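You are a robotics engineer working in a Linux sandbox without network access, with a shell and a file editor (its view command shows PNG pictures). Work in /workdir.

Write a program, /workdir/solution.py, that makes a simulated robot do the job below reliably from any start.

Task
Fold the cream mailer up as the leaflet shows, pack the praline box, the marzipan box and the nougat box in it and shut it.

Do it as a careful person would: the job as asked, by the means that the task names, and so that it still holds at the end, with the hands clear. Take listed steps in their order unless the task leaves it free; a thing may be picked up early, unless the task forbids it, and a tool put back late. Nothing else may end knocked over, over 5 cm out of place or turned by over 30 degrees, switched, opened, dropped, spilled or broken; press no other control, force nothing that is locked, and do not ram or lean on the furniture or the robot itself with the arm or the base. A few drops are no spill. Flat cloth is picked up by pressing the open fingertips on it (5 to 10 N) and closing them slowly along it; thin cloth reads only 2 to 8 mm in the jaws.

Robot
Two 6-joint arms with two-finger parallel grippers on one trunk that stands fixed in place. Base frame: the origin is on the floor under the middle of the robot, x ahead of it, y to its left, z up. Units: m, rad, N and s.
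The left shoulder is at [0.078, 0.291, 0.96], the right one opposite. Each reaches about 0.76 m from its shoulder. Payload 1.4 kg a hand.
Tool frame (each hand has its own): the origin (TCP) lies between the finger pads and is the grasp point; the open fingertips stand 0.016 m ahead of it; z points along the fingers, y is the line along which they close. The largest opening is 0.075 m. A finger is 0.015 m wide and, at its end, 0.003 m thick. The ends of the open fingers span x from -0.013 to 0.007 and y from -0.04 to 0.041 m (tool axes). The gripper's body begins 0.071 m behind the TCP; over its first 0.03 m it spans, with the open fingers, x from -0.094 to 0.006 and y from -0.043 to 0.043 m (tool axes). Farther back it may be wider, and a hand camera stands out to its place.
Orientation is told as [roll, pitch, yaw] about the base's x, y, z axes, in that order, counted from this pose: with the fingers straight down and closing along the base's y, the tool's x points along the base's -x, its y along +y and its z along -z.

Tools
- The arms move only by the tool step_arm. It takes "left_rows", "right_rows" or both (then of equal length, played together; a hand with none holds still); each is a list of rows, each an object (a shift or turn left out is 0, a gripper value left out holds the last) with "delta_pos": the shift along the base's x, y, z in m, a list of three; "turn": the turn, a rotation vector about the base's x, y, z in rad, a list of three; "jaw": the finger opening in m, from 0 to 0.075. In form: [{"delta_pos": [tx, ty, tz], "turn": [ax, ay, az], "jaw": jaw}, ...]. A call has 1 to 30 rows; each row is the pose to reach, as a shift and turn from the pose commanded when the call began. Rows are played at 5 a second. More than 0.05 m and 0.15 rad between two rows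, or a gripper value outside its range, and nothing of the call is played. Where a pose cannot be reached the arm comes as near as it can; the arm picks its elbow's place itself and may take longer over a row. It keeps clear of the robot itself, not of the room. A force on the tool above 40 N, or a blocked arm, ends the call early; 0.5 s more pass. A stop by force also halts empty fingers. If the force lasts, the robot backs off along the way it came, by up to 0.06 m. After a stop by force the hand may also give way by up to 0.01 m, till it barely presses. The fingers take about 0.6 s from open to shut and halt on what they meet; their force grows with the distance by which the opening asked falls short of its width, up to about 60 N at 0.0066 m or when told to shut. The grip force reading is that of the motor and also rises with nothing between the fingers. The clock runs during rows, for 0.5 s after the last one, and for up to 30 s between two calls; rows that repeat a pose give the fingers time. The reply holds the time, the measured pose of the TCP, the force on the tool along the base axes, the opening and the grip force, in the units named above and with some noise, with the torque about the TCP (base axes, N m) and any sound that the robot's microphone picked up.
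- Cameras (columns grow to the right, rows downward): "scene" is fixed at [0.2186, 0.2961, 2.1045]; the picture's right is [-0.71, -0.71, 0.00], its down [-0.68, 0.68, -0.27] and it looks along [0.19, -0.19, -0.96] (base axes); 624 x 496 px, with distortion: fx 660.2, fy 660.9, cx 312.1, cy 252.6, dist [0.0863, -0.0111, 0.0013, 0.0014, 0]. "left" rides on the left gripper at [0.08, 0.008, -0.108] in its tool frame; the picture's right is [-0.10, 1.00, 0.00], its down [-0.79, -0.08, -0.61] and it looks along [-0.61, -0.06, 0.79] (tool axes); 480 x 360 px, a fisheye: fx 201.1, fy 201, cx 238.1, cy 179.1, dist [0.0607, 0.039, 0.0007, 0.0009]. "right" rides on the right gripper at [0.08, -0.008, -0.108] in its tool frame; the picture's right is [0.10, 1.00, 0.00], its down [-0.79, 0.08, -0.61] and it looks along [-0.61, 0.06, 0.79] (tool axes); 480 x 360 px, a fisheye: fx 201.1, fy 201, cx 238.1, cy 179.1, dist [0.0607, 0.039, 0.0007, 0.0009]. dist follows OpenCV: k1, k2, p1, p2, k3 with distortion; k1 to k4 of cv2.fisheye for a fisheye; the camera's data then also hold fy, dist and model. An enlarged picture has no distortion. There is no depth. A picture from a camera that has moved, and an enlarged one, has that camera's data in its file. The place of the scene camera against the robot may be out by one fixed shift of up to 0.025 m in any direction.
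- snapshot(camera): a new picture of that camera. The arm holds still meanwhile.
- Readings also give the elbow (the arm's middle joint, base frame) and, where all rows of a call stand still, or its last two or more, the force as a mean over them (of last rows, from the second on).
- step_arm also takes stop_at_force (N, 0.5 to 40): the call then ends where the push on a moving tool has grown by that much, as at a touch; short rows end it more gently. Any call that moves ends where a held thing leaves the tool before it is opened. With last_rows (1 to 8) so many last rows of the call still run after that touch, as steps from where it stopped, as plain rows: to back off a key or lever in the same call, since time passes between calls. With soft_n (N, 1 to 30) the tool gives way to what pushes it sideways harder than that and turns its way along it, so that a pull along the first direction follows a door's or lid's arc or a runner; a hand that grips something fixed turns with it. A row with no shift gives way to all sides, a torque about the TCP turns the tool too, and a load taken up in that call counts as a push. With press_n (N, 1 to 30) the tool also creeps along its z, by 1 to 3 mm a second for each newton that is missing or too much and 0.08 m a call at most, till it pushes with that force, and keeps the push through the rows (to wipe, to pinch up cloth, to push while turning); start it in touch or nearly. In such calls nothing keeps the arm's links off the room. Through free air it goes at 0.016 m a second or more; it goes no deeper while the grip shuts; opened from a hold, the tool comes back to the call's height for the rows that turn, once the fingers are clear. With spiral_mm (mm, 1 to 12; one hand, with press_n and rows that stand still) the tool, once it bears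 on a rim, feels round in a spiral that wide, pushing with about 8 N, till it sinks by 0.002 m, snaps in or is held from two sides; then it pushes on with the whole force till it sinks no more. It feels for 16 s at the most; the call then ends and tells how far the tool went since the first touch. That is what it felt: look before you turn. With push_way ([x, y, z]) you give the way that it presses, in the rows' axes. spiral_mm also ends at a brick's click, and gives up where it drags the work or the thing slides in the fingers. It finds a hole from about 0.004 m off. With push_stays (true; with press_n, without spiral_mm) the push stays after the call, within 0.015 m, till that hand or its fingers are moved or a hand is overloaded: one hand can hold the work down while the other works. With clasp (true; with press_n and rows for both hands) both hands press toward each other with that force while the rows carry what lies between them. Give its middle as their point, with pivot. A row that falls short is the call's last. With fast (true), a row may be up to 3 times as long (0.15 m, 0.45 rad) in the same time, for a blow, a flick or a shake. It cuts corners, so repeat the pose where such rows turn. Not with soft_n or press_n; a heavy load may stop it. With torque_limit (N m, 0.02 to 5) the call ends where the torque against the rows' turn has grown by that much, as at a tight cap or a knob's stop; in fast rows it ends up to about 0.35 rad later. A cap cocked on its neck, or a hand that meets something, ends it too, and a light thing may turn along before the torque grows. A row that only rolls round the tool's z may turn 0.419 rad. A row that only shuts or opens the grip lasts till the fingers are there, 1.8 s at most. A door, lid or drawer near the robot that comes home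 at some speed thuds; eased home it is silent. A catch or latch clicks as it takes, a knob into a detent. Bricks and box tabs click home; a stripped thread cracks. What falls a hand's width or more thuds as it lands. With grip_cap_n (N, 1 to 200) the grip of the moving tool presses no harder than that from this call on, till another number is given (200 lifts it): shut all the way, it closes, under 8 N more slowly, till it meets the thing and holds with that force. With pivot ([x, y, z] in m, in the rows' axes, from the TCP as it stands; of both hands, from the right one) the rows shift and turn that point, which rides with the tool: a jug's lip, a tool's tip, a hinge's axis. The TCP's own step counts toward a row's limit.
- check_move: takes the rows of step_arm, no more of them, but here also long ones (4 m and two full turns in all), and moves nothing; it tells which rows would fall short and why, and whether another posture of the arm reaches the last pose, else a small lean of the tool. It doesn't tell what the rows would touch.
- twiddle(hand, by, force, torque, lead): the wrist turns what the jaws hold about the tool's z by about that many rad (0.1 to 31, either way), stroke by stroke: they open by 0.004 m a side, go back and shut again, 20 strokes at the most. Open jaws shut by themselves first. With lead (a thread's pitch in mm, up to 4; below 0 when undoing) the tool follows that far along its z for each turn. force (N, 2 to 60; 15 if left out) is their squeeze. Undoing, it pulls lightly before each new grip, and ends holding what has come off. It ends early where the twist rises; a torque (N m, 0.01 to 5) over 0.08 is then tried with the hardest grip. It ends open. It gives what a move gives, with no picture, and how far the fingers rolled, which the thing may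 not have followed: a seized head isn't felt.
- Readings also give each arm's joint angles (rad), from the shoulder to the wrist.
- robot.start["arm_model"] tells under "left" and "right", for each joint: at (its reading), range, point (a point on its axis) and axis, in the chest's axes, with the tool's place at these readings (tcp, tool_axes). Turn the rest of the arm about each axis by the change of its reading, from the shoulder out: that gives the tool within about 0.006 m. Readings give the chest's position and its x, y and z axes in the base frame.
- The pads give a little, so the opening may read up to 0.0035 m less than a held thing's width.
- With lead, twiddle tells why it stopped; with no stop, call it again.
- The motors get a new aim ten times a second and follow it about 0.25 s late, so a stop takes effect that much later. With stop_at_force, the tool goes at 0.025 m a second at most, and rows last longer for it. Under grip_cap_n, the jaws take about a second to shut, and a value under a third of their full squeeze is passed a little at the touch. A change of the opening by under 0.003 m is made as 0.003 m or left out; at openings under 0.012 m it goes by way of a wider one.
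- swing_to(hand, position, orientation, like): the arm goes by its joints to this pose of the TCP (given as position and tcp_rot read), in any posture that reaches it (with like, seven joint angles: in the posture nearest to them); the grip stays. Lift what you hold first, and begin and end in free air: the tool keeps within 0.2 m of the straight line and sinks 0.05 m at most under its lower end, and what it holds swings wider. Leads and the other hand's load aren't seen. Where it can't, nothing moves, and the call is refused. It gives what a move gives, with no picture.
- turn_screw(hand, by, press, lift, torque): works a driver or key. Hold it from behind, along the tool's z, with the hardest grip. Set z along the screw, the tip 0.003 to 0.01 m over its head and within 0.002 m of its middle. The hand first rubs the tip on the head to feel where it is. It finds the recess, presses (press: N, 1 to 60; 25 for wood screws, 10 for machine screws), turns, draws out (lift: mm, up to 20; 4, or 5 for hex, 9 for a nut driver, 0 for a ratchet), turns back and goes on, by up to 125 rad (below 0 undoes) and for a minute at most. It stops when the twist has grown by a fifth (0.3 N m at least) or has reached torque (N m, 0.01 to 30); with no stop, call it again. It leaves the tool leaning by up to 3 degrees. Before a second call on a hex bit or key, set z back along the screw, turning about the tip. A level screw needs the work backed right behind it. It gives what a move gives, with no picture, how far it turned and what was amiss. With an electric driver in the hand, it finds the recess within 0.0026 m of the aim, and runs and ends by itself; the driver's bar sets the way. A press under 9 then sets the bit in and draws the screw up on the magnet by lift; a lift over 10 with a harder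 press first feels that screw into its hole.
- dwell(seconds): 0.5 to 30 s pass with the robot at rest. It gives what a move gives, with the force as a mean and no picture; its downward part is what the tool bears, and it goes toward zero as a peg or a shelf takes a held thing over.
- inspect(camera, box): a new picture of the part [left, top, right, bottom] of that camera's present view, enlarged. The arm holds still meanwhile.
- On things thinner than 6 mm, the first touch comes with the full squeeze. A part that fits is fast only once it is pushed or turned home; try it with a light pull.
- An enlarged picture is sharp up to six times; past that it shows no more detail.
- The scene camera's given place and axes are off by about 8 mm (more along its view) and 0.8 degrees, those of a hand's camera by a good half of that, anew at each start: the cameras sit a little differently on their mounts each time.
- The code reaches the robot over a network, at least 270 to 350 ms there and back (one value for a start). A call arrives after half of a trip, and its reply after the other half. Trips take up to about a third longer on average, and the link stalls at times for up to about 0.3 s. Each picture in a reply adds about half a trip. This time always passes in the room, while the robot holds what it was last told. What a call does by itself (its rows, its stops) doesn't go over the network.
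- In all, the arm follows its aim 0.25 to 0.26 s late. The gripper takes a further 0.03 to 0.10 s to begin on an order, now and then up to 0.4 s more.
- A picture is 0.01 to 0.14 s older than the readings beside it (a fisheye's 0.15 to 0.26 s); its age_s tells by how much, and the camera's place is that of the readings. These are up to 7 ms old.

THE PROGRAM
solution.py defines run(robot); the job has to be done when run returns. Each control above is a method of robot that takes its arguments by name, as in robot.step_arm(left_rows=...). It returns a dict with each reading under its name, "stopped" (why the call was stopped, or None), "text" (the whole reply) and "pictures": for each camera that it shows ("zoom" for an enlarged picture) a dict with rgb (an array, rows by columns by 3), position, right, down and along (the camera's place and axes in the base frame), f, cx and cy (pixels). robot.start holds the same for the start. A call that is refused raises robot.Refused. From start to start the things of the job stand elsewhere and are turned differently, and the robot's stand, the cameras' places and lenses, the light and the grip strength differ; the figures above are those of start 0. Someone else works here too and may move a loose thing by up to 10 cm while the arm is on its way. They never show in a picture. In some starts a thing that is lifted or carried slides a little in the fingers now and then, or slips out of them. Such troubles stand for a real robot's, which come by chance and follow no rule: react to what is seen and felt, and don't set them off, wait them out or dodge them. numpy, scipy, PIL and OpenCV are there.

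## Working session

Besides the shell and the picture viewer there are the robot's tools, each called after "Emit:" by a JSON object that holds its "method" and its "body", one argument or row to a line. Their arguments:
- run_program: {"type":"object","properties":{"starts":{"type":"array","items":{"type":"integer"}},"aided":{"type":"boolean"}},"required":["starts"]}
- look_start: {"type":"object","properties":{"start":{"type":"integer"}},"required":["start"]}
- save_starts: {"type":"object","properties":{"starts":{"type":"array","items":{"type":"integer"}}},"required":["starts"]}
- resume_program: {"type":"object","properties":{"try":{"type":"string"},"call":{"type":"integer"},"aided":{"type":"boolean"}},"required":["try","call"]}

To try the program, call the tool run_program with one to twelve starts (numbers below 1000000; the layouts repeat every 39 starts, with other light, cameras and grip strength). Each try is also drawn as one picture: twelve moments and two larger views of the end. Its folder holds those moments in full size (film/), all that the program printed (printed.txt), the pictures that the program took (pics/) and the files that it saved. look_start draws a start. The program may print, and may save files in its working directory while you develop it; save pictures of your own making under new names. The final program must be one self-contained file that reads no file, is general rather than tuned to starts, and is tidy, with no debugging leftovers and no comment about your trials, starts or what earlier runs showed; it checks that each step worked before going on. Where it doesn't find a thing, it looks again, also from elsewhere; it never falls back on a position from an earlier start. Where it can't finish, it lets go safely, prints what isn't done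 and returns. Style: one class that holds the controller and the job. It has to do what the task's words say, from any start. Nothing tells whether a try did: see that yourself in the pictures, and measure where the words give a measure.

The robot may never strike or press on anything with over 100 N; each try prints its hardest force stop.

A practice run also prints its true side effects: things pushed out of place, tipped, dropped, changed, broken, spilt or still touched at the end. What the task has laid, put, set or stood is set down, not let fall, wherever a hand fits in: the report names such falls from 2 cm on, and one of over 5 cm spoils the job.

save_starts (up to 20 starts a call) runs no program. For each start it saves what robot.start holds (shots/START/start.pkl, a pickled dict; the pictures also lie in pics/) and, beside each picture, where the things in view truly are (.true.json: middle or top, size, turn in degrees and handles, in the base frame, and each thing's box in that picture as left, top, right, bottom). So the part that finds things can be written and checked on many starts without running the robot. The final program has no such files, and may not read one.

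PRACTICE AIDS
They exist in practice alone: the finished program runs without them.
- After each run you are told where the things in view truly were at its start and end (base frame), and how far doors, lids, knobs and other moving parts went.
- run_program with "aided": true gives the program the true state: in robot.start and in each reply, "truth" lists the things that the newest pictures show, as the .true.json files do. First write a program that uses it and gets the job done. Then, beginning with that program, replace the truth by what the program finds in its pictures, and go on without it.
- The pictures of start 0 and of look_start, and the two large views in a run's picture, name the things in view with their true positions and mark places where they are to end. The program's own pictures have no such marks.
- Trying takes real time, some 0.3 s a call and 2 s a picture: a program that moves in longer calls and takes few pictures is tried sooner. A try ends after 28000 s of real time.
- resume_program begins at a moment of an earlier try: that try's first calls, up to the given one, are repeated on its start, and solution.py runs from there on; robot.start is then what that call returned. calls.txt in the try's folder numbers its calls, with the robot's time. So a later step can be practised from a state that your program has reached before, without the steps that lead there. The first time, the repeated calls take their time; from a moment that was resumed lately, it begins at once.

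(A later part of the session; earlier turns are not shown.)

```bash
cd /workdir; sed -n 960,1414p dev/job.py; cat dev/exp.py
```

```text
        state, last = self.state.copy(), dict(self.last)
        for place in places:
            self.state[PLACE] = place
            try:
                return place, plan()
            except GiveUp:
                continue
            finally:
                self.state, self.last = state.copy(), dict(last)
        raise GiveUp("the hands find no place where they can work on the mailer")

    def places_near(self, x, y, yaw):
        """Free places for the standing mailer, the nearest to this one first."""
        steps = np.array(list(product((0, -0.03, 0.03, -0.06), (0, 0.04, -0.04, 0.08, 0.12, 0.16), (0, -10, 10, -20))))
        steps = steps[np.argsort(np.linalg.norm(steps / (0.03, 0.04, 9), axis=1), kind="stable")]
        places = (steps + (x, y, yaw)) * (1, 1, np.pi / 180)
        return places[(self.leeway(places) > 20) & (places[:, 0] > self.table_edge + 0.06)]

    def route(self, goal):
        """Places in small steps from the blank's present one to the goal, round what is in the way."""
        start, best = self.state[PLACE].copy(), (np.inf, None)
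        start[2] = goal[2] + (start[2] - goal[2] + np.pi) % (2 * np.pi) - np.pi
        parts = np.linspace(0, 1, 13)[1:, None]
        for *shift, share in [(0, 0, 0.5)] + list(product(np.arange(-0.12, 0.121, 0.04), np.arange(-0.08, 0.161, 0.04), (0, 0.25, 0.5, 0.75, 1))):
            via = np.r_[(start[:2] + goal[:2]) / 2 + shift, start[2] + share * (goal[2] - start[2])]
            places = np.r_[[start], start + parts * (via - start), via + parts * (goal - via)]
            length = np.cumsum(np.r_[0, np.linalg.norm(np.diff(places, axis=0) * (1, 1, 0.15), axis=1)])
            if length[-1] < best[0]:
                spare = self.leeway(places)
                cost = length[-1] + 0.02 * np.maximum(min(25, spare[0], spare[-1]) - 3 - spare, 0).max()
                steps = np.linspace(0, length[-1], 2 + int(length[-1] / 0.012))
                if cost < best[0]:
                    best = (cost, np.array([np.interp(steps, length, column) for column in places.T]).T)
        return best[1]

    def slide(self, places, force=8.0):
        """Press the blank with both hands and draw it along as many of the places as they can follow."""
        spots = np.stack(np.meshgrid(np.arange(-0.2, 0.21, 0.02), np.arange(-0.1, 0.27, 0.02)), -1).reshape(-1, 2)
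        spots = spots[covered(BLANK, spots[:, None] + 0.016 * BALL[:, :2]).all(1)] @ [1, 1j]
        turns, middles = np.exp(1j * places[:, 2:]), places[:, :2] @ [[1], [1j]]
        tracks = spots * turns + middles
        tracks += SLIP * (tracks - tracks[0])
        under = (tracks - middles) / turns
        astray = ~covered(BLANK, np.stack([under.real, under.imag], -1)[:, :, None] + 0.01 * BALL[:, :2]).all(-1)
        strain = {}
        for hand in HANDS:
            far = np.abs(tracks - self.chain[hand]["points"][0][:2] @ [1, 1j])
            strain[hand] = np.max([(far - 0.44) / 0.16, (0.32 - far) / 0.08, astray * 2.0,
                                   (max(0.28, self.table_edge + 0.02) + 0.03 - tracks.real) / 0.03], 0)
        apart = tracks[:, :, None] - tracks[:, None]
        worst = np.maximum(np.maximum(strain["left"][:, :, None], strain["right"][:, None]),
                           np.maximum((0.25 - np.abs(apart)) / 0.07, (0.2 - apart.imag) / 0.08))
        worst = np.maximum.accumulate(worst)
        count = np.sum(worst.min((1, 2)) < 1)
        if count < 2:
            raise GiveUp("the hands cannot both reach the blank")
        picks, ways = np.unravel_index(worst[count - 1].argmin(), worst.shape[1:]), {}
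        for hand, pick in zip(HANDS, picks):
            track = np.c_[tracks[:count, pick].real, tracks[:count, pick].imag, np.full(count, TABLE + 0.004)]
            ways[hand] = [dict(point=point, axes=self.leant(hand, point), at=TIP, jaw=0.0,
                               load=np.r_[force * (0.4 * unit(step) - UP), 0, 0, 0])
                          for point, step in zip(track, np.gradient(track, axis=0) + 1e-9)]
        for hand in sorted(HANDS, key=lambda hand: -self.obstacle(OTHER[hand]).query(ways[hand][0]["point"] + 0.1 * UP)[0]):
            self.go_to(hand, dict(ways[hand][0], point=ways[hand][0]["point"] + 0.04 * UP, load=np.zeros(6)))
        self.move({hand: [dict(way[0], point=way[0]["point"] + 0.01 * UP, load=np.zeros(6), rows=3),
                          dict(way[0], load=np.r_[-force * UP, 0, 0, 0], rows=4)] for hand, way in ways.items()})
        self.move({hand: way + [dict(way[-1], rows=2), dict(way[-1], load=np.r_[-force * UP, 0, 0, 0], rows=2)]
                   for hand, way in ways.items()})
        self.let_go(*HANDS)
        self.state[PLACE] = places[count - 1]

    def leant(self, hand, point):
        """Fingers down, with the wrist leant toward the shoulder by as much as the distance asks."""
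        way = point - self.chain[hand]["points"][0]
        lean = np.interp(np.hypot(*way[:2]), (0.4, 0.48, 0.62), (0, 8, 36))
        return turn(UP * np.arctan2(way[1], way[0])) @ turn(np.radians([0, -lean, 0])) @ DOWNWARD

    def by_flap(self, name, axes, far, height, jaw=28, force=(0, 0), aside=0.0, **more):
        """An aim for the outer fingertip, so far out from a flat flap's crease and so high."""
        out, _, middle = outer_edge(name)
        return self.aim(middle + far * out + height * UP + aside * np.cross(UP, out), axes, jaw,
                        force[0] * out + force[1] * UP, at=(0, jaw / 2 * np.sign(axes[:, 1] @ out), 16),
                        scene=self.scene(more.get("folds", {})), touch={name: 70, "table": 12}, **more)

    def lift_by_edge(self, hand, name, axes, push):
        """Press one fingertip against a flat flap's cut edge and raise the flap by friction."""
        reach = outer_edge(name)[1]
        self.move({hand: [self.by_flap(name, axes, reach + 7, 25), self.by_flap(name, axes, reach + 7, 0, force=(0, -3), pace=5),
                          self.by_flap(name, axes, reach + 7, 0, force=(0, -3), rows=2),
                          self.by_flap(name, axes, reach, 0, force=(-push, -4), rows=5)]})
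        hinge, out, angle, extra = self.by_flap(name, axes, 0, 1.5), self.basis() @ outer_edge(name)[0], 0, 1.5
        for _ in range(9):
            goal, way = angle + 14, angle + 7
            aim = self.by_flap(name, axes, reach * cosd(goal), 1 + reach * sind(goal), rows=3, force=(
                -push * cosd(way) - extra * sind(way), -push * sind(way) + extra * cosd(way)))
            if not self.move({hand: [aim]}):
                break
            place, rot = self.pose(hand)
            offset = (place + rot @ aim["at"] - hinge["point"]) * 1000
            angle = np.degrees(np.arctan2(offset[2] - 2, offset @ out))
            extra = np.clip(extra + (goal - angle - 3) / 10, 0.5, 4.5)
            self.peak(hand, name, {name: angle})
            if angle > 43 or np.hypot(offset[2], offset @ out) < reach - 9:
                break
        angle = np.clip(angle, 20, 55)
        self.set_folds(self.at_rest([{name: angle}]))
        self.move({hand: [self.by_flap(name, axes, (reach + 3) * cosd(angle), (reach + 3) * sind(angle), rows=3),
                          self.by_flap(name, axes, reach + 8, 35)]}, 10)

    def push_over(self, name, axes, first, last, aside=0.0):
        """Aims that hook one finger under a slightly raised flap and carry its edge round the crease."""
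        out, reach, _ = outer_edge(name)
        lean = np.degrees(np.arctan2(-axes[:, 2] @ out, -axes[2, 2]))

        def folds(angle):
            ears = [side + " front ear" for side in HANDS if name == "front"]
            return {name: angle} | dict.fromkeys(ears, np.interp(angle, (134, 160), (0, -72)))

        def at(angle, gap, pushing):
            turned = min(angle + lean, 90)
            far, beside = reach - 13 * sind(turned), 13 * cosd(turned) + 1.5 * sind(turned)
            force = pushing * SPRING[NAMES.index(name)] * np.radians(min(angle - first + 5, YIELD)) / far * 1000
            return self.by_flap(name, axes, far * cosd(angle) + beside * sind(angle) + gap, 1.5 + far * sind(angle) - beside * cosd(angle),
                                32, (-force * sind(angle), force * cosd(angle)), aside, pace=7, folds=folds(angle))

        rest = self.at_rest([{name: last}])[name]
        come = [self.by_flap(name, axes, reach * cosd(first) + 8, reach * sind(first) + 15, 32, aside=aside, folds={name: first}), at(first, 9, 0)]
        work = [at(angle, -2 * cosd(min(angle + lean, 90)), 1) for angle in np.linspace(first, last, 2 + int((last - first) / 8))]
        leave = [at(angle, 0, 0.5 * (angle > rest + 11)) for angle in np.linspace(last, rest, 2 + int((last - rest) / 12))[1:]]
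        leave += [at(rest, 10, 0), self.by_flap(name, axes, reach * cosd(rest) + 12, reach + 20, 32, aside=aside, folds={name: rest})]
        return come, work, leave

    def sweep(self, hand, aims):
        """The arm's points at each of these aims."""
        rest = self.chain[hand]["rest"]
        return [self.body(hand, self.joints_for(hand, aim["point"] - aim["axes"] @ aim["at"], aim["axes"], rest)[0], aim["jaw"]) for aim in aims]

    def bodies(self, hand, aims, other=None):
        """The least spare room along these aims and the arm's points, or None where one cannot be taken."""
        spares, bodies = self.rehearse(hand, aims, other)
        return (min(spares), bodies) if len(spares) == len(aims) else None

    def flap_axes(self, hand, name, aims_for):
        """The tool's axes, as upright as may be, with which one pad faces a flat flap's outer edge."""
        side, best = -PANELS[name][2][1], (-np.inf, None, None)
        for lean_u, lean_v, heading in product((10, 15, 20, 24), (-10, -18, -26, -34, 0), (0, 12, -12)):
            cost = (lean_u - 10) / 1.5 + abs(lean_v + 10) / 6 + abs(heading) / 5
            if 12 - cost > best[0]:
                axes = self.attitude(heading, side * lean_u, lean_v)
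                found = self.bodies(hand, aims_for(axes))
                if found and found[0] - cost > best[0]:
                    best = (found[0] - cost, axes, found[1])
        if best[1] is None:
            raise GiveUp(f"the {hand} hand cannot get at the {name}")
        return best[1:]

    def raise_flap(self, hand, name, last, holds):
        """Lift a flat flap by its edge and push it over, while the other hand holds the blank down."""
        reach = outer_edge(name)[1]
        lift, first = self.flap_axes(hand, name, lambda axes: [self.by_flap(name, axes, reach + 9, 2), self.by_flap(name, axes, 36, 42)])
        push, second = self.flap_axes(hand, name, lambda axes: sum(self.push_over(name, axes, 20, last), [])[::2])
        hold = self.find_hold(OTHER[hand], first + second, [self.scene({}), self.scene({name: last})], holds)
        print('axes',-100*lift[:,2],-100*push[:,2],'hold',self.local(hold['point']),np.degrees(np.arccos(-hold['axes'][2,2])))
        self.press(OTHER[hand], hold, 18)
        for force in (8, 9, 7, 9):
            self.go_to(hand, self.by_flap(name, lift, reach + 7, 25))
            self.glance(hand)
            if self.fold(name) > 14:
                break
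            self.lift_by_edge(hand, name, lift, force)
            self.move({OTHER[hand]: [dict(hold, load=np.r_[-18 * UP, 0, 0, 0])]})
        come, work, leave = self.push_over(name, push, self.fold(name), last)
        self.steer(hand, come)
        self.move({hand: work + [dict(work[-1], rows=3)]}, trimmed=True)
        self.peak(hand, name, {name: last})
        self.rests.update(self.at_rest([{name: last}]))
        self.move({hand: leave})
        self.let_go(OTHER[hand])

    def plan_pair(self, options, spots, keep=6):
        """Of (cost, hand, aims, note) options, the roomiest for which the other hand finds a hold."""
        found = []
        for cost, hand, aims, note in sorted(options, key=lambda option: option[0]):
            if len(found) >= keep and 12 - cost < found[keep - 1][0]:
                break
            aims = aims()
            clear = self.bodies(hand, aims)
            if clear:
                found = sorted(found + [(clear[0] - cost, hand, aims, clear[1], note)], key=lambda way: -way[0])
        for _, hand, aims, bodies, note in found[:keep]:
            hold = self.find_hold(OTHER[hand], bodies, [aim["scene"] for aim in aims[::3] + aims[-1:]], spots(hand, note))
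            if hold:
                return hand, note, hold
        raise GiveUp("the hands find no way to work together here")

    def crease_front(self, hand, angle):
        """Hold the front wall down and swing the floor up by the pinched wing, so that the wall stays raised."""
        scenes = [self.scene({"front": a}, tip=("front", a)) for a in np.linspace(0, angle, 11)]
        aims = [self.on_panel(*self.held[hand], scene, 0.003) for scene in scenes]
        bodies = self.rehearse(hand, aims)[1]
        for count in range(len(bodies), 7, -1):
            hold = self.find_hold(OTHER[hand], bodies[:count], scenes[:count:3] + [scenes[count - 1]],
                                  [(u, v) for u in (-40, -65, -15) for v in (-72, -82)])
            if hold:
                break
        else:
            raise GiveUp("the floor cannot be swung up")
        print('crease',len(bodies),count,self.local(hold['point']),-100*hold['axes'][:,2]@self.basis())
        self.press(OTHER[hand], hold, 16)
        aims = [dict(aim, jaw=0.0, load=np.r_[aim["scene"][0][0][:, 2] * 3 * i / 10, 0, 0, 0]) for i, aim in enumerate(aims[:count])]
        self.move({hand: aims + [dict(aims[-1], rows=10)]}, 12)
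        self.peak(hand, "front", {"front": angle * (count - 1) / 10})
        self.rests.update(self.at_rest([{"front": angle * (count - 1) / 10}]))
        down = int(self.rests["front"] / angle * 10)
        self.move({hand: [dict(aim, load=np.zeros(6)) for aim in aims[:down - 1:-1]]}, 15)
        self.move({hand: [dict(aims[0], load=np.zeros(6))], OTHER[hand]: [dict(point=hold["point"] + (0, 0, 0.005)), dict(point=hold["point"] + (-0.02, 0, 0.07))]}, 15)
        self.set_folds({"front": self.rests["front"]})

    def push_front(self, last):
        """Push the front wall over while the other hand holds the floor."""
        first, options = self.fold("front"), []
        for hand, aside, heading, lean_u, lean_v in product(["right"], (24,), (90, -90, 75, -75, 105, -105), (20, 28, 36), (-14, -24)):
            side = 1 if hand == "right" else -1
            way = (self.attitude(heading, side * lean_u, lean_v), first, last, side * aside)
            options.append((abs(abs(heading) - 90) / 6 + aside / 8 + abs(lean_u - 28) / 10, hand,
                            lambda way=way: sum(self.push_over("front", *way)[:2], [])[::2], way))
        hand, way, hold = self.plan_pair(options, lambda hand, way: [(-np.sign(way[3]) * u, v) for u in (45, 55, 65, 75) for v in (27, 23)])
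        print('front',hand,-100*way[0][:,2],way[0][:,0],way[3],'hold',self.local(hold['point']),-100*hold['axes'][:,2]@self.basis())
< truncated lines 229-319 >
...    def axes(lean):
            return turn(np.radians([0, s * lean, 0])) @ self.attitude(0, 0, lean_v)

        tipped, end = self.scene(ears, tip=(OTHER[side] + " outer", roll)), 310 * np.array([cosd(roll), sind(roll)]) - (88, 0)
        come = [self.aim((s * (end[0] + out), along, end[1] + up), axes(55), 0, scene=tipped, touch=touch, pace=10)
                for out, up in ((30, 10), (10, -14), (-17, -17))]
        work = []
        for part in np.linspace(0, 8, 33):
            *angles, far, lean = (np.interp(part, range(9), column) for column in np.transpose(SIDE_ROLL))
            folds = dict(zip(names, angles))
            scene, k = self.scene(folds | ears), NAMES.index(names[2])
            tip = self.local(scene[0][k] @ (s * (0.1581 + far / 1000), along / 1000, -0.003) + scene[1][k])
            jaw = (98 - s * tip[0]) / cosd(lean) if part >= 4 else np.interp(part, (1, 4), (0, 60))
            push = np.interp(part, (2, 3), (0.8, 1.8)) * scene[0][k][:, 2] @ self.basis()
            work.append(self.aim(tip, axes(lean), jaw, push, at=(0, -s * np.sign(axes(0)[0, 1]) * jaw / 2, 16), scene=scene,
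                                 touch=touch, folds=folds, pace=7))
        shut = dict(zip(names, (90, 71, 109)))
        more = dict(scene=self.scene(shut | ears), touch=touch, folds=shut)
        clamp = [self.aim((s * 85, along, 13), axes(0), 0, rows=6, ease=True, **more),
                 self.aim((s * 85, along, 11), axes(0), 0, (0, 0, -6), rows=8, **more),
                 self.aim((s * 85, along, 12), axes(0), 0, rows=2, **more),
                 self.aim((s * 82, along, 12), axes(0), 28, rows=7, ease=True, **more),
                 self.aim((s * 82, along - 25, 85), axes(0), 28, pace=14, **more)]
        return come, work, clamp

    def plan_roll(self, hand):
        best = (-np.inf, None, None)
        for along, lean_v in product((-15, -5, 5), (-15, -8, -22, -29)):
            come, work, clamp = self.roll_aims(hand, along, lean_v)
            found = self.bodies(hand, come + work[::4] + clamp[-2:])
            if found and found[0] - abs(lean_v + 15) / 7 - abs(along + 10) / 8 > best[0]:
                best = (found[0] - abs(lean_v + 15) / 7 - abs(along + 10) / 8, (along, lean_v), found[1])
        if best[1] is None:
            raise GiveUp(f"the {hand} hand cannot roll its side up")
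        return best[1:]

    def holding(self, hand, scene, press=0.0, **more):
        return self.on_panel(*self.held[hand], scene, load=np.r_[-press * UP, 0, 0, 0], **more)

    def roll_side(self, hand, way):
        other = OTHER[hand]
        come, work, clamp = self.roll_aims(hand, *way)
        self.move({other: [self.holding(other, come[0]["scene"], 3, rows=5)]})
        self.go_to(hand, come[0])
        self.steer(hand, come[:2])
        self.peak(hand, "", {})
        self.move({hand: come[2:]}, trimmed=True)
        self.move({other: [self.holding(other, self.scene({}), 8, rows=5)], hand: [dict(work[0], rows=5)]})
        for i in range(1, len(work), 16):
            self.move({hand: work[i:i + 16]})
            self.peak(hand, "", work[i:i + 16][-1]["folds"])
        for aim in clamp:
            self.move({hand: [aim]})
            self.peak(hand, "", {})

    def press_top(self, hand):
        """Press a rolled side down with both fingertips until its tabs click into the floor."""
        s, scene, best = SIGN[hand], self.scene({}), (-np.inf, None)
        for heading, lean_u, lean_v in product((90, -90, 60, -60, 0), (0, 10, 20, 30), (0, -10, -20)):
            axes, jaw = self.attitude(heading, s * lean_u, lean_v), 24 * (abs(heading) == 90 and lean_v == 0)
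            aims = [self.aim((s * 81, -8, height), axes, jaw, scene=scene, touch={hand + part: 16 for part in SIDE + EARS})
                    for height in (105, 76, 67)]
            found = self.bodies(hand, aims, self.obstacle(OTHER[hand]))
            if found and found[0] + 4 * abs(sind(heading)) - np.hypot(lean_u, lean_v) / 4 > best[0]:
                best = (found[0] + 4 * abs(sind(heading)) - np.hypot(lean_u, lean_v) / 4, aims)
        over, near, on = best[1]
        print('top',-100*on['axes'][:,2]@self.basis(),on['axes'][:,0]@self.basis(),on['jaw'])
        self.go_to(hand, over)
        self.steer(hand, [near])
        self.move({hand: [dict(on, load=np.r_[-19 * UP, 0, 0, 0], rows=10), dict(on, load=np.r_[-19 * UP, 0, 0, 0], rows=3)]}, trimmed=True)
        self.peak(hand, "", {})
        self.move({hand: [near, over]})

    def plan_side(self, hand, start):
        """Where the other hand holds the front wall, and how this one swings the ears in and rolls the side up."""
        other, (way, bodies) = OTHER[hand], self.plan_roll(hand)
        upright = {"front": 88}
        scenes = [self.scene(upright), self.scene(upright, tip=(other + " outer", 10))]
        grasp, turnings = self.plan_grip(other, "front", self.scene({}, start), scenes, bodies), []
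        self.last[other] = dict(q=self.joints_at(other, self.on_panel("front", grasp, scenes[0])), jaw=0.003)
        self.set_folds(upright)
        for ear in EARS:
            turnings.append(self.plan_swing(hand, hand + ear, EAR_PEAK))
            self.set_folds({hand + ear: 88})
        return grasp, turnings, way

    def joints_at(self, hand, aim):
        return self.reach(hand, aim["point"] - aim["axes"] @ aim["at"], aim["axes"], self.chain[hand]["rest"])

    def fold_side(self, hand):
        other, start = OTHER[hand], self.state[PLACE].copy()
        place, (grasp, turnings, way) = self.suppose(self.places_near(0.4, 0.1, -90), lambda: self.plan_side(hand, start))
        print(place * [1000, 1000, 57.3], way, grasp[0] * 1000, grasp[1][:, 2])
        self.pinch(other, "front", grasp)
        self.move({other: [self.holding(other, self.scene({"front": 88}), rows=3, folds={"front": 88})]})
        self.tow(other, self.route(place))
        self.move({other: [self.holding(other, self.scene({}), 8, rows=3)]})
        for ear, turning in zip(EARS, turnings):
            self.swing_flap(hand, hand + ear, turning, EAR_PEAK)
        self.park(hand)
        self.glance(hand)
        self.mark(hand + 'ears')
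        self.roll_side(hand, way)
        self.press_top(hand)
        self.release(other)

    def plan_flap(self, hand, name, last, held, folds):
        """How this hand swings a flap of the lid while the other holds a panel and keeps these crease angles."""
        other, start, last_rows, state = OTHER[hand], self.scene({}), dict(self.last), self.state.copy()
        try:
            self.set_folds(folds)
            scenes = [self.scene({name: angle}) for angle in (0, 90, last)]
            away = [self.touching(name, self.push_spot(hand, name), self.attitude(0, SIGN[hand] * 40, -20), scene) for scene in scenes]
            grasp = self.plan_grip(other, held, start, scenes[::-1], [aim["point"] + (HAND - TIP) @ aim["axes"].T for aim in away])
            self.last[other] = dict(q=self.joints_at(other, self.on_panel(held, grasp, scenes[0])), jaw=0.003)
            return grasp, self.plan_swing(hand, name, last)
        finally:
            self.last, self.state = last_rows, state

    def fold_tuck(self, hand, last, lid=-10):
        other = OTHER[hand]
        grasp, turning = self.plan_flap(hand, "tuck", last, "lid", {"lid": lid})
        print(grasp[0] * 1000, grasp[1][:, 2])
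        self.pinch(other, "lid", grasp)
        self.lead(other, self.course({"lid": lid}), 4)
        self.swing_flap(hand, "tuck", turning, last)
        self.relax(other)
        self.release(other)

    def fold_wing(self, hand, last):
        other = OTHER[hand]
        grasp, turning = self.plan_flap(hand, hand + " wing", last, "front", {})
        print(grasp[0] * 1000, grasp[1][:, 2])
        self.pinch(other, "front", grasp)
        self.move({other: [self.holding(other, self.scene({}), 6, rows=3)]})
        self.swing_flap(hand, hand + " wing", turning, last)
        self.release(other)
import sys, pickle, time, glob
sys.path.insert(0,'/workdir/dev')
from job import *
import job
np.set_printoptions(precision=1,suppress=True,linewidth=170)
def short(n): return ''.join(w[0] for w in n.replace('cream mailer','').split()).upper() if n!='cream mailer' else 'M'
def jobname(n): return n.replace('cream mailer ','').replace('wall top','top').replace(' wall','').replace('lid wing','wing').replace(' flap','')
g=lambda v:','.join(f'{x:.0f}' for x in v)
class Proxy:
    def __init__(s,robot,J): s._r=robot; s._J=J; s.start=robot.start; s.Refused=robot.Refused
    def __getattr__(s,name):
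        def call(**kw):
            J=s._J; J.calls+=1; r=getattr(s._r,name)(**kw); J.take(r)
            with open('log.pkl','ab') as f: pickle.dump(dict(call=J.calls,name=name,reply={k:v for k,v in r.items() if k!='pictures'},state=J.state.copy(),cov=J.cov.astype(np.float32) if name=='snapshot' else None,lens=J.lens,sent=dict(J.sent),last=dict(J.last),T=dict(J.T),reading={k:v for k,v in J.reading.items() if k not in('pictures','text','truth','arm_model')},tag=J.tag,all={k:v for k,v in J.__dict__.items() if k not in('robot','reading')}|dict(reading={k:v for k,v in J.reading.items() if k!='pictures'})),f)
            return r
        return call
class X(MailerJob):
    dry=False
    def draw(s,*a): pass
    def __init__(s,robot,resume=None):
        s.calls=0; s.T={}; s.tag=''
        if isinstance(resume,tuple):
            d=glob.glob(f'/workdir/runs/{resume[0]}_*')[0]; e=[e for e in readlog(d+'/log.pkl') if e['call']==resume[1]][0]
            s.fill(robot); s.__dict__.update(e['all']); s.robot=Proxy(robot,s)
            if e['name'] not in('snapshot','inspect'): s.reading=e['reply']
        elif resume:
            s.fill(robot); s.__dict__.update(pickle.load(open(resume,'rb'))); s.robot=Proxy(robot,s)
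        else:
            super().__init__(Proxy(robot,s)); s.take(robot.start)
    def fill(s,robot):
        MailerJob.__init__(s,type('R',(),dict(start=pickle.load(open('/workdir/shots/12/start.pkl','rb')))))
    def true_place(s):
        m=s.T['cream mailer']; return np.r_[m['centre'][:2],np.radians(m['yaw'])]
    def glance(s,h):
        s.snap(h); s.cheat()
    def cheat(s):
        if s.dry: return
        if not hasattr(s,'offset'): s.offset=s.state[PLACE]-s.true_place()
        s.use_truth()
        if 'cream mailer' in s.fresh: s.state[PLACE]=s.true_place()+s.offset
    def look(s,tag='look'):
        for h in HANDS: s.park(h)
        for h in HANDS: s.glance(h)
        if not s.dry: print(f'#{s.calls}',tag,f"{s.reading['clock']:.0f}s",s.truth())
    def why(s,h,aim,other=None): return why(s,h,aim,other)
    def peak(s,h,name,folds): s.show([h],f'peak {g(folds.values())}')
    def take(s,r):
        s.fresh={t['name'] for t in r.get('truth',[])}
        s.T.update({t['name']:t for t in r.get('truth',[])})
    def mark(s,name):
        s.tag=name; d={k:v for k,v in s.__dict__.items() if k!='robot'}; d['reading']={k:v for k,v in s.reading.items() if k!='pictures'}
        pickle.dump(d,open(f'{name}.pkl','wb')); print(f'[{name} call {s.calls}]')
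    def truth(s):
        m=s.T.get('cream mailer')
        return ((f"{m['centre'][0]*1000:.0f},{m['centre'][1]*1000:.0f},{m['yaw']:.0f}"+(f" tilt{m['tilt']}" if m['tilt'] else '')) if m else '')+' '+' '.join(f"{short(n)}={t['now']:.0f}{'' if n in s.fresh else '?'}" for n,t in s.T.items() if 'now' in t and abs(t['now'])>1.4)
    def show(s,hands=HANDS,tag=''):
        L=s.reading; o=f"{tag} {L['clock']:.0f}s"
        for h in hands:
            p,R=s.pose(h); at=s.last[h]['at']; pd,Rd=s.true_pose(h,s.last[h]['q'])
            o+=f" {h[0]}={g(s.local(p+R@at))} e={g((p+R@at-pd-Rd@at)@s.basis()*1000)} r={np.degrees(np.linalg.norm(turn_of(R@Rd.T))):.0f} F={','.join(f'{x:.1f}' for x in s.force(h)@s.basis())} w={L[h+'_width']*1000:.0f}"
        ex=[l for l in L['text'].split('\n') if l and not l.startswith(('left_','right_','left joints','right joints','clock','chest'))]
        print(f'#{s.calls}',o,L['stopped'] or '',ex or '','|',s.truth())
    def go(s,left=None,right=None,tag='',quiet=False,free=False,**kw):
        ways={h:(w if isinstance(w,list) else [w]) for h,w in(('left',left),('right',right)) if w is not None}
        ok=s.travel(ways,**kw) if free else s.move(ways,**kw)
        if not quiet or not ok: s.show(ways,tag)
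        return ok
    def st(s,h,aims,tag='',**kw):
        ok=s.steer(h,aims,**kw); s.show([h],tag+f' trim{g(s.trim[h]*1000)}'); return ok
    def use_truth(s):
        for n,t in s.T.items():
            if 'now' in t and n in s.fresh and jobname(n) in NAMES: s.state[FOLD.start+NAMES.index(jobname(n))]=np.radians(t['now']); s.rests[jobname(n)]=s.rests[jobname(n)] if any(CARRIES[NAMES.index(jobname(n)),NAMES.index(v[0])] for v in s.held.values()) else t['now']
    def zoom(s,p,half):
        if not hasattr(s,'cam'): s.cam={k:v for k,v in s.snap('scene').items() if k not in('rgb','smooth')}
        c=s.cam; P=s.world(np.array(p,float)); u=project(c,P); r=half/1000/np.linalg.norm(P-c['place'])*c['f']
        s.robot.inspect(camera='scene',box=[int(max(0,u[0]-r)),int(max(0,u[1]-r*.8)),int(min(623,u[0]+r)),int(min(495,u[1]+r*.8))])
def base(p,yaw=0,pitch=0,roll=0,**kw):
    return dict(point=np.array(p,float),axes=Rotation.from_euler('zyx',[yaw,pitch,roll],degrees=True).as_matrix()@DOWNWARD,**kw)
def readlog(f):
    out=[]
    with open(f,'rb') as h:
        while True:
            try: out.append(pickle.load(h))
            except EOFError: return out

def desc(J,name,p):
    if not p: return 'NONE'
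    h,gr,hold,path=p; o=h[0]
    for f in (path[0],path[-1]):
        a=J.on_panel(name,gr,J.scene(f)); z=-a['axes'][:,2]@J.basis(); o+=f" [{g(f.values())}] up={g(z*100)}"
    return o+f" hold {g(J.local(hold['point'])[:2])} lean {np.degrees(np.arccos(-hold['axes'][2,2])):.0f}"

def why(J,h,aim,other=None):
    """which limit binds for this aim"""
    place=aim['point']-aim['axes']@aim['at']; q,ok=J.joints_for(h,place,aim['axes'],J.chain[h]['rest']); P=J.body(h,q,aim['jaw']); rots,shifts=aim['scene']; touch=aim.get('touch',{})
    reach=np.r_[(TIP[2]-HAND[:,2])*1000,np.full(len(P)-len(HAND),1e3)]; loc=(P-shifts[:,None])@rots
    gaps=np.hypot(look_up(GAPS,loc,np.arange(len(NAMES))[:,None])/2,loc[...,2]*1000)-5; D={}
    part=lambda i:'arm' if i>=len(HAND) else g(HAND[i]*1000)
    for k,n in enumerate(NAMES):
        x=np.where(reach<touch.get(n,0),99,gaps[k]); D[n+'@'+part(x.argmin())]=x.min()
    x=np.where(reach>=touch.get('table',0),(P[:,2]-TABLE)*1000-4,99); D['table@'+part(x.argmin())]=x.min()
    for i,(c,yaw,half) in enumerate(J.blocks):
        x=(np.abs((P-c)@turn(UP*yaw))-half).max(1)*1000-8; D[f'block{i}@'+part(x.argmin())]=x.min()
    lim=J.chain[h]['limits']; x=70*(np.minimum(q-lim[:,0],lim[:,1]-q)-(0.1,0.1,0.2,0.08,0.15,0.08)); D[f'joint{x.argmin()}']=x.min() if ok else -99
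    if other is not None: D['other']=other.query(P)[0].min()*1000-22
    return ' '.join(f'{k}={v:.0f}' for k,v in sorted(D.items(),key=lambda x:x[1])[:3])
```

```bash
cd /workdir; sed -n 1186,1280p dev/job.py; cat dev/dry.py; cat dev/log.py; cat dev/replay.py
```

```text
        hand, way, hold = self.plan_pair(options, lambda hand, way: [(-np.sign(way[3]) * u, v) for u in (45, 55, 65, 75) for v in (27, 23)])
        print('front',hand,-100*way[0][:,2],way[0][:,0],way[3],'hold',self.local(hold['point']),-100*hold['axes'][:,2]@self.basis())
        self.press(OTHER[hand], hold, 20)
        self.go_to(hand, self.push_over("front", *way)[0][0])
        self.glance(hand)
        come, work, leave = self.push_over("front", way[0], self.fold("front"), *way[2:])
        self.steer(hand, come)
        for i in range(0, len(work), 6):
            self.steer(hand, work[i:i + 6], trimmed=True, tries=3*(i+6>=len(work)))
            self.peak(hand, "front", work[i:i + 6][-1]["folds"])
        self.rests.update(self.at_rest([{"front": last}]))
        self.move({hand: leave})
        self.let_go(OTHER[hand])

    def thread(self, hand, stations, ways):
        """For each station (a function from the tool's axes to an aim), axes that keep clear and change little."""
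        costs, axes = np.array([way[0] for way in ways]), np.array([way[1] for way in ways])
        apart = np.arccos(np.clip((np.einsum("aij,bij->ab", axes, axes) - 1) / 2, -1, 1))
        apart = np.where(apart < 0.62, 5 * apart + 8 * apart ** 2, np.inf)
        total, links, other = np.zeros(len(ways)), [], self.obstacle(OTHER[hand])
        for station in stations:
            links.append((total[:, None] + apart).argmin(0))
            total = (total[:, None] + apart).min(0) + costs
            for k in np.flatnonzero(total < np.inf):
                aims = station(axes[k])
                spares = self.rehearse(hand, aims, other)[0]
                total[k] += (12 - min(spares)) ** 2 / 12 if len(spares) == len(aims) else np.inf
            if total.min() == np.inf:
                raise GiveUp(f"the {hand} hand finds no way through {len(links)}")
        picks = [total.argmin()]
        for link in links[:0:-1]:
            picks.insert(0, link[picks[0]])
        return axes[picks]

    def touching(self, name, spot, axes, scene, gap=0.0, force=0.0, back=0.0, **more):
        """An aim that sets the shut fingertips against this spot of a panel's outer face."""
        rot, shift = scene[0][NAMES.index(name)], scene[1][NAMES.index(name)]
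        axes, corners = self.basis() @ axes, HAND[HAND[:, 2] > 0.015]
        depth = (corners - TIP) @ axes.T @ rot[:, 2]
        return dict(point=rot @ np.r_[np.array(spot) / 1000, -HALF_CARD - gap / 1000 - depth.max()] + shift - back * axes[:, 2], axes=axes, at=TIP, jaw=0.0,
                    load=np.r_[force * rot[:, 2], 0, 0, 0], scene=scene, touch={name: 24}, **more)

    def swung(self, name, angle, share=1.0):
        """The creases' angles while a flap is pushed round; a wing takes the lid with it a little."""
        return {name: angle} | ({"lid": self.rests["lid"] + share * LID_GIVE * cosd(angle)} if "wing" in name else {})

    def plan_swing(self, hand, name, last, other=None):
        """The tool's axes, by the flap's angle, for pushing it round its crease with the shut fingertips."""
        first, spot = self.fold(name), self.push_spot(hand, name)
        keys = np.linspace(first, last, 2 + int((last - first) / 24))
        ways = [(np.hypot(lean_u, lean_v) / 30, self.attitude(heading, SIGN[hand] * lean_u, lean_v))
                for heading in range(-120, 121, 30) for lean_u in (0, 15, 28, 40, 52, 66) for lean_v in (-54, -38, -24, -12, 0, 12)]
        stations = [lambda axes, scene=self.scene(self.swung(name, angle)): [self.touching(name, spot, axes, scene)] for angle in keys]
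        stations[0] = lambda axes, scene=self.scene({}): [dict(self.touching(name, spot, axes, scene, 19, back=back), touch={})
                                                          for back in (0, 0.02, 0.045)]
        return Slerp(keys, Rotation.from_matrix(self.thread(hand, stations, ways)))

    @staticmethod
    def push_spot(hand, name):
        u, v = {"front ear": (126, -71), "back ear": (126, 71), "wing": (123, 166), "tuck": (-25, 269)}[name.removeprefix(hand + " ")]
        return np.array([SIGN[hand] * u, v])

    def swing_aims(self, hand, name, turning, last):
        first, spot, rest = self.fold(name), self.push_spot(hand, name), self.at_rest([{name: last}])[name]
        push = SPRING[NAMES.index(name)] * np.radians(YIELD) / ((spot - PANELS[name][1]) @ outer_edge(name)[0][:2] / 1000)

        def at(angle, gap=0.0, share=0.0, back=0.0):
            axes, folds = turning(np.clip(angle, *turning.times[[0, -1]])).as_matrix(), self.swung(name, angle, share)
            return self.touching(name, spot, axes, self.scene(folds), gap, share * push, back, folds=folds, pace=9)

        work = [at(angle, 0, min(1, (angle - first) / YIELD)) for angle in np.linspace(first, last, 2 + int((last - first) / 11))]
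        leave = [at(last + (rest - last) * part, 0, 1 - part) for part in np.linspace(0.2, 1, 5)] + [at(rest, 8), at(rest, 8, back=0.05)]
        return [at(first, 19, back=0.045), at(first, 19)], work, leave

    def swing_flap(self, hand, name, turning, last):
        print(name,[g(-100*R[:,2])+'/'+g(100*R[:2,0]) for R in turning(turning.times).as_matrix()])
        self.go_to(hand, self.swing_aims(hand, name, turning, last)[0][0])
        self.glance(hand)
        come, work, leave = self.swing_aims(hand, name, turning, last)
        self.steer(hand, come)
        for i in range(0,len(work),8):
            self.steer(hand, work[i:i+8], chunk=4, trimmed=True, tries=3*(i+8>=len(work)))
            self.peak(hand, name, work[i:i+8][-1]['folds'])
        self.rests.update(self.at_rest([{name: last}]))
        self.move({hand: leave})

    def roll_aims(self, side, along, lean_v, roll=10.0):
        """Aims that get under a flat side's end, roll it up over the ears with one finger and clamp it with both."""
        s, names = SIGN[side], [side + part for part in SIDE]
        ears = {side + " front ear": 90, side + " back ear": 90}
        touch = dict.fromkeys(names + list(ears), 70) | {"floor": 9, "table": 9}

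        def axes(lean):
            return turn(np.radians([0, s * lean, 0])) @ self.attitude(0, 0, lean_v)

import sys, os, pickle, types, runpy
sys.path.insert(0,'/workdir/dev')
import exp, job
from exp import *
from scipy.spatial import cKDTree
from plot import Plot, save
def cloud(w):
    F=[]
    for z in np.r_[16:-30:-3,-30:-65:-6]:
        xs=np.interp(z,[-54,-49,-40,-21,16],[-96,-75,-57,-39,-7]); t=np.interp(z,[-64,-50,-40,-11,16],[24,22,18.6,6.6,2])
        for x in np.linspace(xs,6.5,max(3,int((6.5-xs)/5))):
            for s in(1,-1): F+=[(x,s*w/2,z),(x,s*(w/2+t),z)]
    B=[(x,y,z) for x in np.linspace(-96,6,14) for y in np.linspace(-43,43,12) for z in(-58,-72,-85) if z!=-72 or abs(y)>42 or x in(-96,6)]
    B+=[(-44+29*np.cos(a),29*np.sin(a),z) for a in np.arange(0,6.28,.3) for z in np.arange(-85,-200,-8)]
    B+=[(x,y,-125) for x in np.arange(-15,75,6) for y in(-7,7)]+[(85+x,y,-115+z) for x in(-16,0,16) for y in(-22,0,22) for z in(-16,0,16)]
    return np.array(F+B)/1000
def panel_cloud(k):
    uv=np.stack(np.meshgrid(np.arange(-230,230,3.),np.arange(-130,290,3.)),-1).reshape(-1,2)/1000; uv=uv[covered(MASKS[k],uv)]; return np.c_[uv,0*uv[:,0]]
PC=[panel_cloud(k) for k in range(len(NAMES))]
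def body(J,h,row):
    p,R=J.true_pose(h,row['q']); C=cloud(row['jaw']*1000); pts=J.forward(h,row['q'])[2]
    arm=np.concatenate([np.linspace(pts[i],pts[i+1],8) for i in(1,2,3)]); return p+C@R.T,C,arm
SHOTS=[]
def draw(J,title=''):
    rots,shifts=J.frames(); P=[Plot(-260,260,-10,300,400,gx=50,title=title+' u-z'),Plot(-220,300,-10,300,400,gx=50,title='v-z'),Plot(-260,260,-150,160,400,gx=50,title='u-v')]; ax=[[0,2],[1,2],[0,1]]
    for p,a in zip(P,ax):
        for k,n in enumerate(NAMES): p.line(J.local(np.c_[np.array(PANELS[n][3])/1000,np.zeros(len(PANELS[n][3]))]@rots[k].T+shifts[k])[:,a],6,True)
        for i,h in enumerate(HANDS):
            W,_,arm=body(J,h,J.last[h]); p.dots(J.local(W)[:,a],i,.6); p.line(J.local(arm)[:,a],i,t=2)
    SHOTS.extend(P); save(SHOTS[-15:],3)
class Fake:
    class Refused(Exception): pass
    def __init__(s,start): s.start=start; s.clock=0
    def reply(s):
        J=s.J; r=dict(clock=s.clock,stopped=None,text='')
        for h in HANDS:
            q=J.last[h]['q']; p,R=J.forward(h,q)[:2]
            r.update({h+'_position':p,h+'_tcp_rot':Rotation.from_matrix(R@DOWNWARD).as_euler('xyz'),h+'_joint angles':np.insert(q,2,0),h+'_width':max(J.jaw[h],0.002),h+'_ft_force':np.zeros(3),h+'_wrist_torque':np.zeros(3),h+'_grip_force':0})
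        return r
    def step_arm(s,**kw):
        for h in HANDS:
            rows=kw.get(h+'_rows')
            if rows:
                P=np.array([[0,0,0]]+[r['delta_pos'] for r in rows]); Q=Rotation.from_rotvec([[0,0,0]]+[r['turn'] for r in rows])
                a=np.linalg.norm(np.diff(P,axis=0),axis=1).max(); b=(Q[1:]*Q[:-1].inv()).magnitude().max(); n=len(rows)
                if a>0.048 or b>0.145: print('   !! ROW TOO LONG',h,round(a,3),round(b,3))
        s.clock+=n*.2+.85; return s.reply()
    def dwell(s,seconds): s.clock+=seconds; return s.reply()
def install(start):
    L=pickle.load(open('/workdir/dev/layouts.pkl','rb'))[start%39]; m=L['cream mailer']; st=pickle.load(open(f'/workdir/shots/{start%39}/start.pkl','rb')); F=Fake(st)
    init=X.__init__
    def new(s,robot,resume=None):
        init(s,robot,resume); s.robot=F; F.J=s; s.dry=True; F.clock=0
        if not resume: s.state[PLACE]=*m['centre'][:2],np.radians(m['yaw']); s.T=dict(L)
    X.__init__=new
    def snap(s,c): F.clock+=.6; return dict(hand=c)
    X.snap=snap; X.track=lambda s,*a,**k:1.0; X.seat_camera=X.track; X.zoom=X.use_truth=lambda s,*a,**k:None; X.search_blank=lambda s,v:(1.0,s.state[PLACE].copy())
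    X.mark=lambda s,n:print(f'[{n}] {F.clock:.0f}s'); X.draw=draw; X.show=lambda s,*a:None
    move=X.move
    def checked(s,ways,pace=30,trimmed=False,**kw):
        plans={h:s.plan(h,a,pace) for h,a in ways.items()}; n=max(map(len,plans.values())); worst={}; state=s.state.copy()
        def note(k,d,i):
            if d<worst.get(k,(1e9,))[0]: worst[k]=(d,i)
        for i in range(1,n):
            rows={h:plans[h][min(i,len(plans[h])-1)] if h in plans else s.last[h] for h in HANDS}
            for h in plans:
                for name,a in rows[h].get('folds',{}).items(): state[FOLD.start+NAMES.index(name)]=np.radians(a)
            rots,shifts=s.frames(state); B={h:body(s,h,rows[h]) for h in HANDS}
            Cm={h:body(s,h,dict(rows[h],q=s.inverse(h,*s.command(h,rows[h]),rows[h]['q'])[0])) if np.abs(rows[h]['load']).max()>3 else B[h] for h in HANDS}
            note('cmd hands',cKDTree(Cm['left'][0]).query(Cm['right'][0])[0].min()*1000-10,i)
            note('hands',cKDTree(B['left'][0]).query(B['right'][0])[0].min()*1000-20,i)
            note('arms',min(cKDTree(B['left'][2]).query(B['right'][2])[0].min()-0.08,cKDTree(B['left'][2]).query(B['right'][0])[0].min()-.04,cKDTree(B['right'][2]).query(B['left'][0])[0].min()-.04)*1000-20,i)
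            for h in HANDS:
                W,C,arm=B[h]; far=C[:,2]<-0.006; T=cKDTree(W[far])
                if h in plans:
                    note(h+' table',(W[far,2].min()-TABLE)*1000-8,i); lim=s.chain[h]['limits']; d=np.minimum(rows[h]['q']-lim[:,0],lim[:,1]-rows[h]['q']); d[2]-=.15; note(f'{h} joint{d.argmin()}',d.min()*100-6,i)
                    low=W[W[:,2]<0.93]
                    if len(low): note(h+' platform',(low[:,0].min()-0.14)*1000,i)
                for k,name in enumerate(NAMES):
                    if not any(name in a.get('touch',{}) for a in ways.get(h,[])) and (h in plans): note(f'{h}~{name}',T.query(PC[k]@rots[k].T+shifts[k],distance_upper_bound=.02)[0].min()*1000-5,i)
        bad={k:v for k,v in worst.items() if v[0]<0}
        if bad:
            fr=[f for f in __import__('traceback').extract_stack() if f.name not in('go','st','steer','travel','checked','<module>','_run_code','run_path','_run_module_code')][-2:]
            print('  ',' '.join(f'{f.name}:{f.lineno}' for f in fr),f'({n-1} rows)',', '.join(f'{k} {d:.0f}@{i}' for k,(d,i) in bad.items()))
        return move(s,ways,pace,trimmed,**kw)
    X.move=checked
    return F
if __name__=='__main__':
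    F=install(int(sys.argv[1]) if len(sys.argv)>1 else 4); os.makedirs('/tmp/dry',exist_ok=True); os.chdir('/tmp/dry')
    runpy.run_path('/workdir/solution.py')['run'](F); print('dry time',round(F.clock))
import sys; sys.path.insert(0,'/workdir/dev')
from replay import *
# usage: log.py run first last [pics]
d,L=load(sys.argv[1]); a,b=int(sys.argv[2]),int(sys.argv[3]); ims=[]; hands=[h for h in HANDS if h[0] in (sys.argv[4] if len(sys.argv)>4 else 'lr')]
for e in L:
    if not a<=e['call']<=b: continue
    J=job_at(d,e,X); J.fresh=set(e['T'])
    if e['name']=='step_arm':
        J.reading=dict(J.reading,**e['reply']); o=''
        for h in hands:
            p,R=J.pose(h); q=J.read_joints(h); qs=J.inverse(h,*e['sent'][h],q)[0]; at=e['last'][h]['at']; pd,Rd=J.true_pose(h,e['last'][h]['q'])
            Lv=J.leverage(h,dict(q=q,at=at)); F=np.linalg.lstsq(Lv[:,:3]/np.sqrt(STIFFNESS)[:,None],(qs-q)*np.sqrt(STIFFNESS),rcond=None)[0]@J.basis()
            o+=f" {h[0]}={g(J.local(p+R@at))} aim={g(J.local(pd+Rd@at))} F={F.round(1)} w={J.reading[h+'_width']*1000:.0f}"
        print(e['call'],o,J.truth())
    elif e['name']=='snapshot' and e['cam'] in HANDS:
        v=J.make_view(e['cam'],picture(e)); ims.append(overlay(J,v,2,title=str(e['call'])))
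    elif e['name']=='inspect': ims.append(np.ascontiguousarray(picture(e)['rgb'])); cv2.putText(ims[-1],str(e['call']),(4,14),0,.5,(255,255,0),1,cv2.LINE_AA)
if ims: sheet(ims,min(3,len(ims)),560)
import sys,json; sys.path.insert(0,'/workdir/dev')
from exp import *
from PIL import Image
def load(run):
    """log entries; snapshots get 'pic' (dict) and 'file'"""
    d=glob.glob(f'/workdir/runs/{run}*')[0]; L=readlog(d+'/log.pkl'); files=[f for f in sorted(glob.glob(d+'/pics/*.png')) if not f.split('/')[-1].startswith('000')]
    shots=[e for e in L if e['name'] in('snapshot','inspect')]; files=files[len(files)-len(shots):]
    for e,f in zip(shots,files):
        e['file']=f; e['cam']=f[:-4].split('_')[-1]
    return d,L
def picture(e):
    p=json.load(open(e['file'][:-4]+'.json')); p['rgb']=np.array(Image.open(e['file']).convert('RGB')); return p
def job_at(d,e,cls=MailerJob):
    J=cls.__new__(cls); J.__dict__.update(e['all'] if 'all' in e else pickle.load(open(sorted(glob.glob(d+'/*.pkl')+glob.glob('/workdir/runs/*_'+d.split('_')[-1]+'/*.pkl'),key=lambda f:'log.pkl' in f)[0],'rb')))
    J.state=e['state'].copy(); J.lens=e['lens']; J.last=e['last']; J.reading=e['reading']; J.T=e['T']
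    if e['cov'] is not None: J.cov=e['cov'].astype(float)
    return J
def overlay(J,v,scale=2,box=None,title='',state=None,extra=()):
    im=cv2.resize(v['rgb'],None,fx=scale,fy=scale,interpolation=cv2.INTER_CUBIC); rots,shifts=J.frames(state)
    pts=J.edge_points(rots,shifts,v['place'])[0]; met=J.crossings(rots,shifts,v['place'],pts); met[EDGE_PANEL,np.arange(len(pts))]=np.inf; vis=met.min(0)>.99
    def dot(P,c):
        for x,y in (project(v,P)+.5)*scale-.5:
            if 0<=x<im.shape[1] and 0<=y<im.shape[0]: cv2.circle(im,(int(x*16),int(y*16)),14,c,-1,cv2.LINE_AA,4)
    dot(pts[vis],(255,0,0))
    if v.get('hand'):
        h=v['hand']; R=v['axes']@J.lens[h][1].T; p=v['place']-R@J.lens[h][0]; w=v['jaw']*500
        F=np.array([(6.5,s*(w+np.interp(z,(-40,-11,16),(18.6,6.6,1.9))),z) for s in(1,-1) for z in range(16,-41,-4)])/1000; dot(p+F@R.T,(0,255,0))
    for P,c in extra: dot(P,c)
    if box: im=im[box[1]*scale:box[3]*scale,box[0]*scale:box[2]*scale]
    im=np.ascontiguousarray(im); cv2.putText(im,title,(4,14),0,.5,(255,255,0),1,cv2.LINE_AA); return im
def sheet(ims,cols,w=None):
    if w: ims=[cv2.resize(i,(w,int(i.shape[0]*w/i.shape[1])),interpolation=cv2.INTER_AREA) for i in ims]
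    H=max(i.shape[0] for i in ims); W=max(i.shape[1] for i in ims); o=np.zeros((H*-(-len(ims)//cols),W*cols,3),np.uint8)
    for k,i in enumerate(ims): o[k//cols*H:k//cols*H+i.shape[0],k%cols*W:k%cols*W+i.shape[1]]=i
    Image.fromarray(o).save('/tmp/m.png')
```

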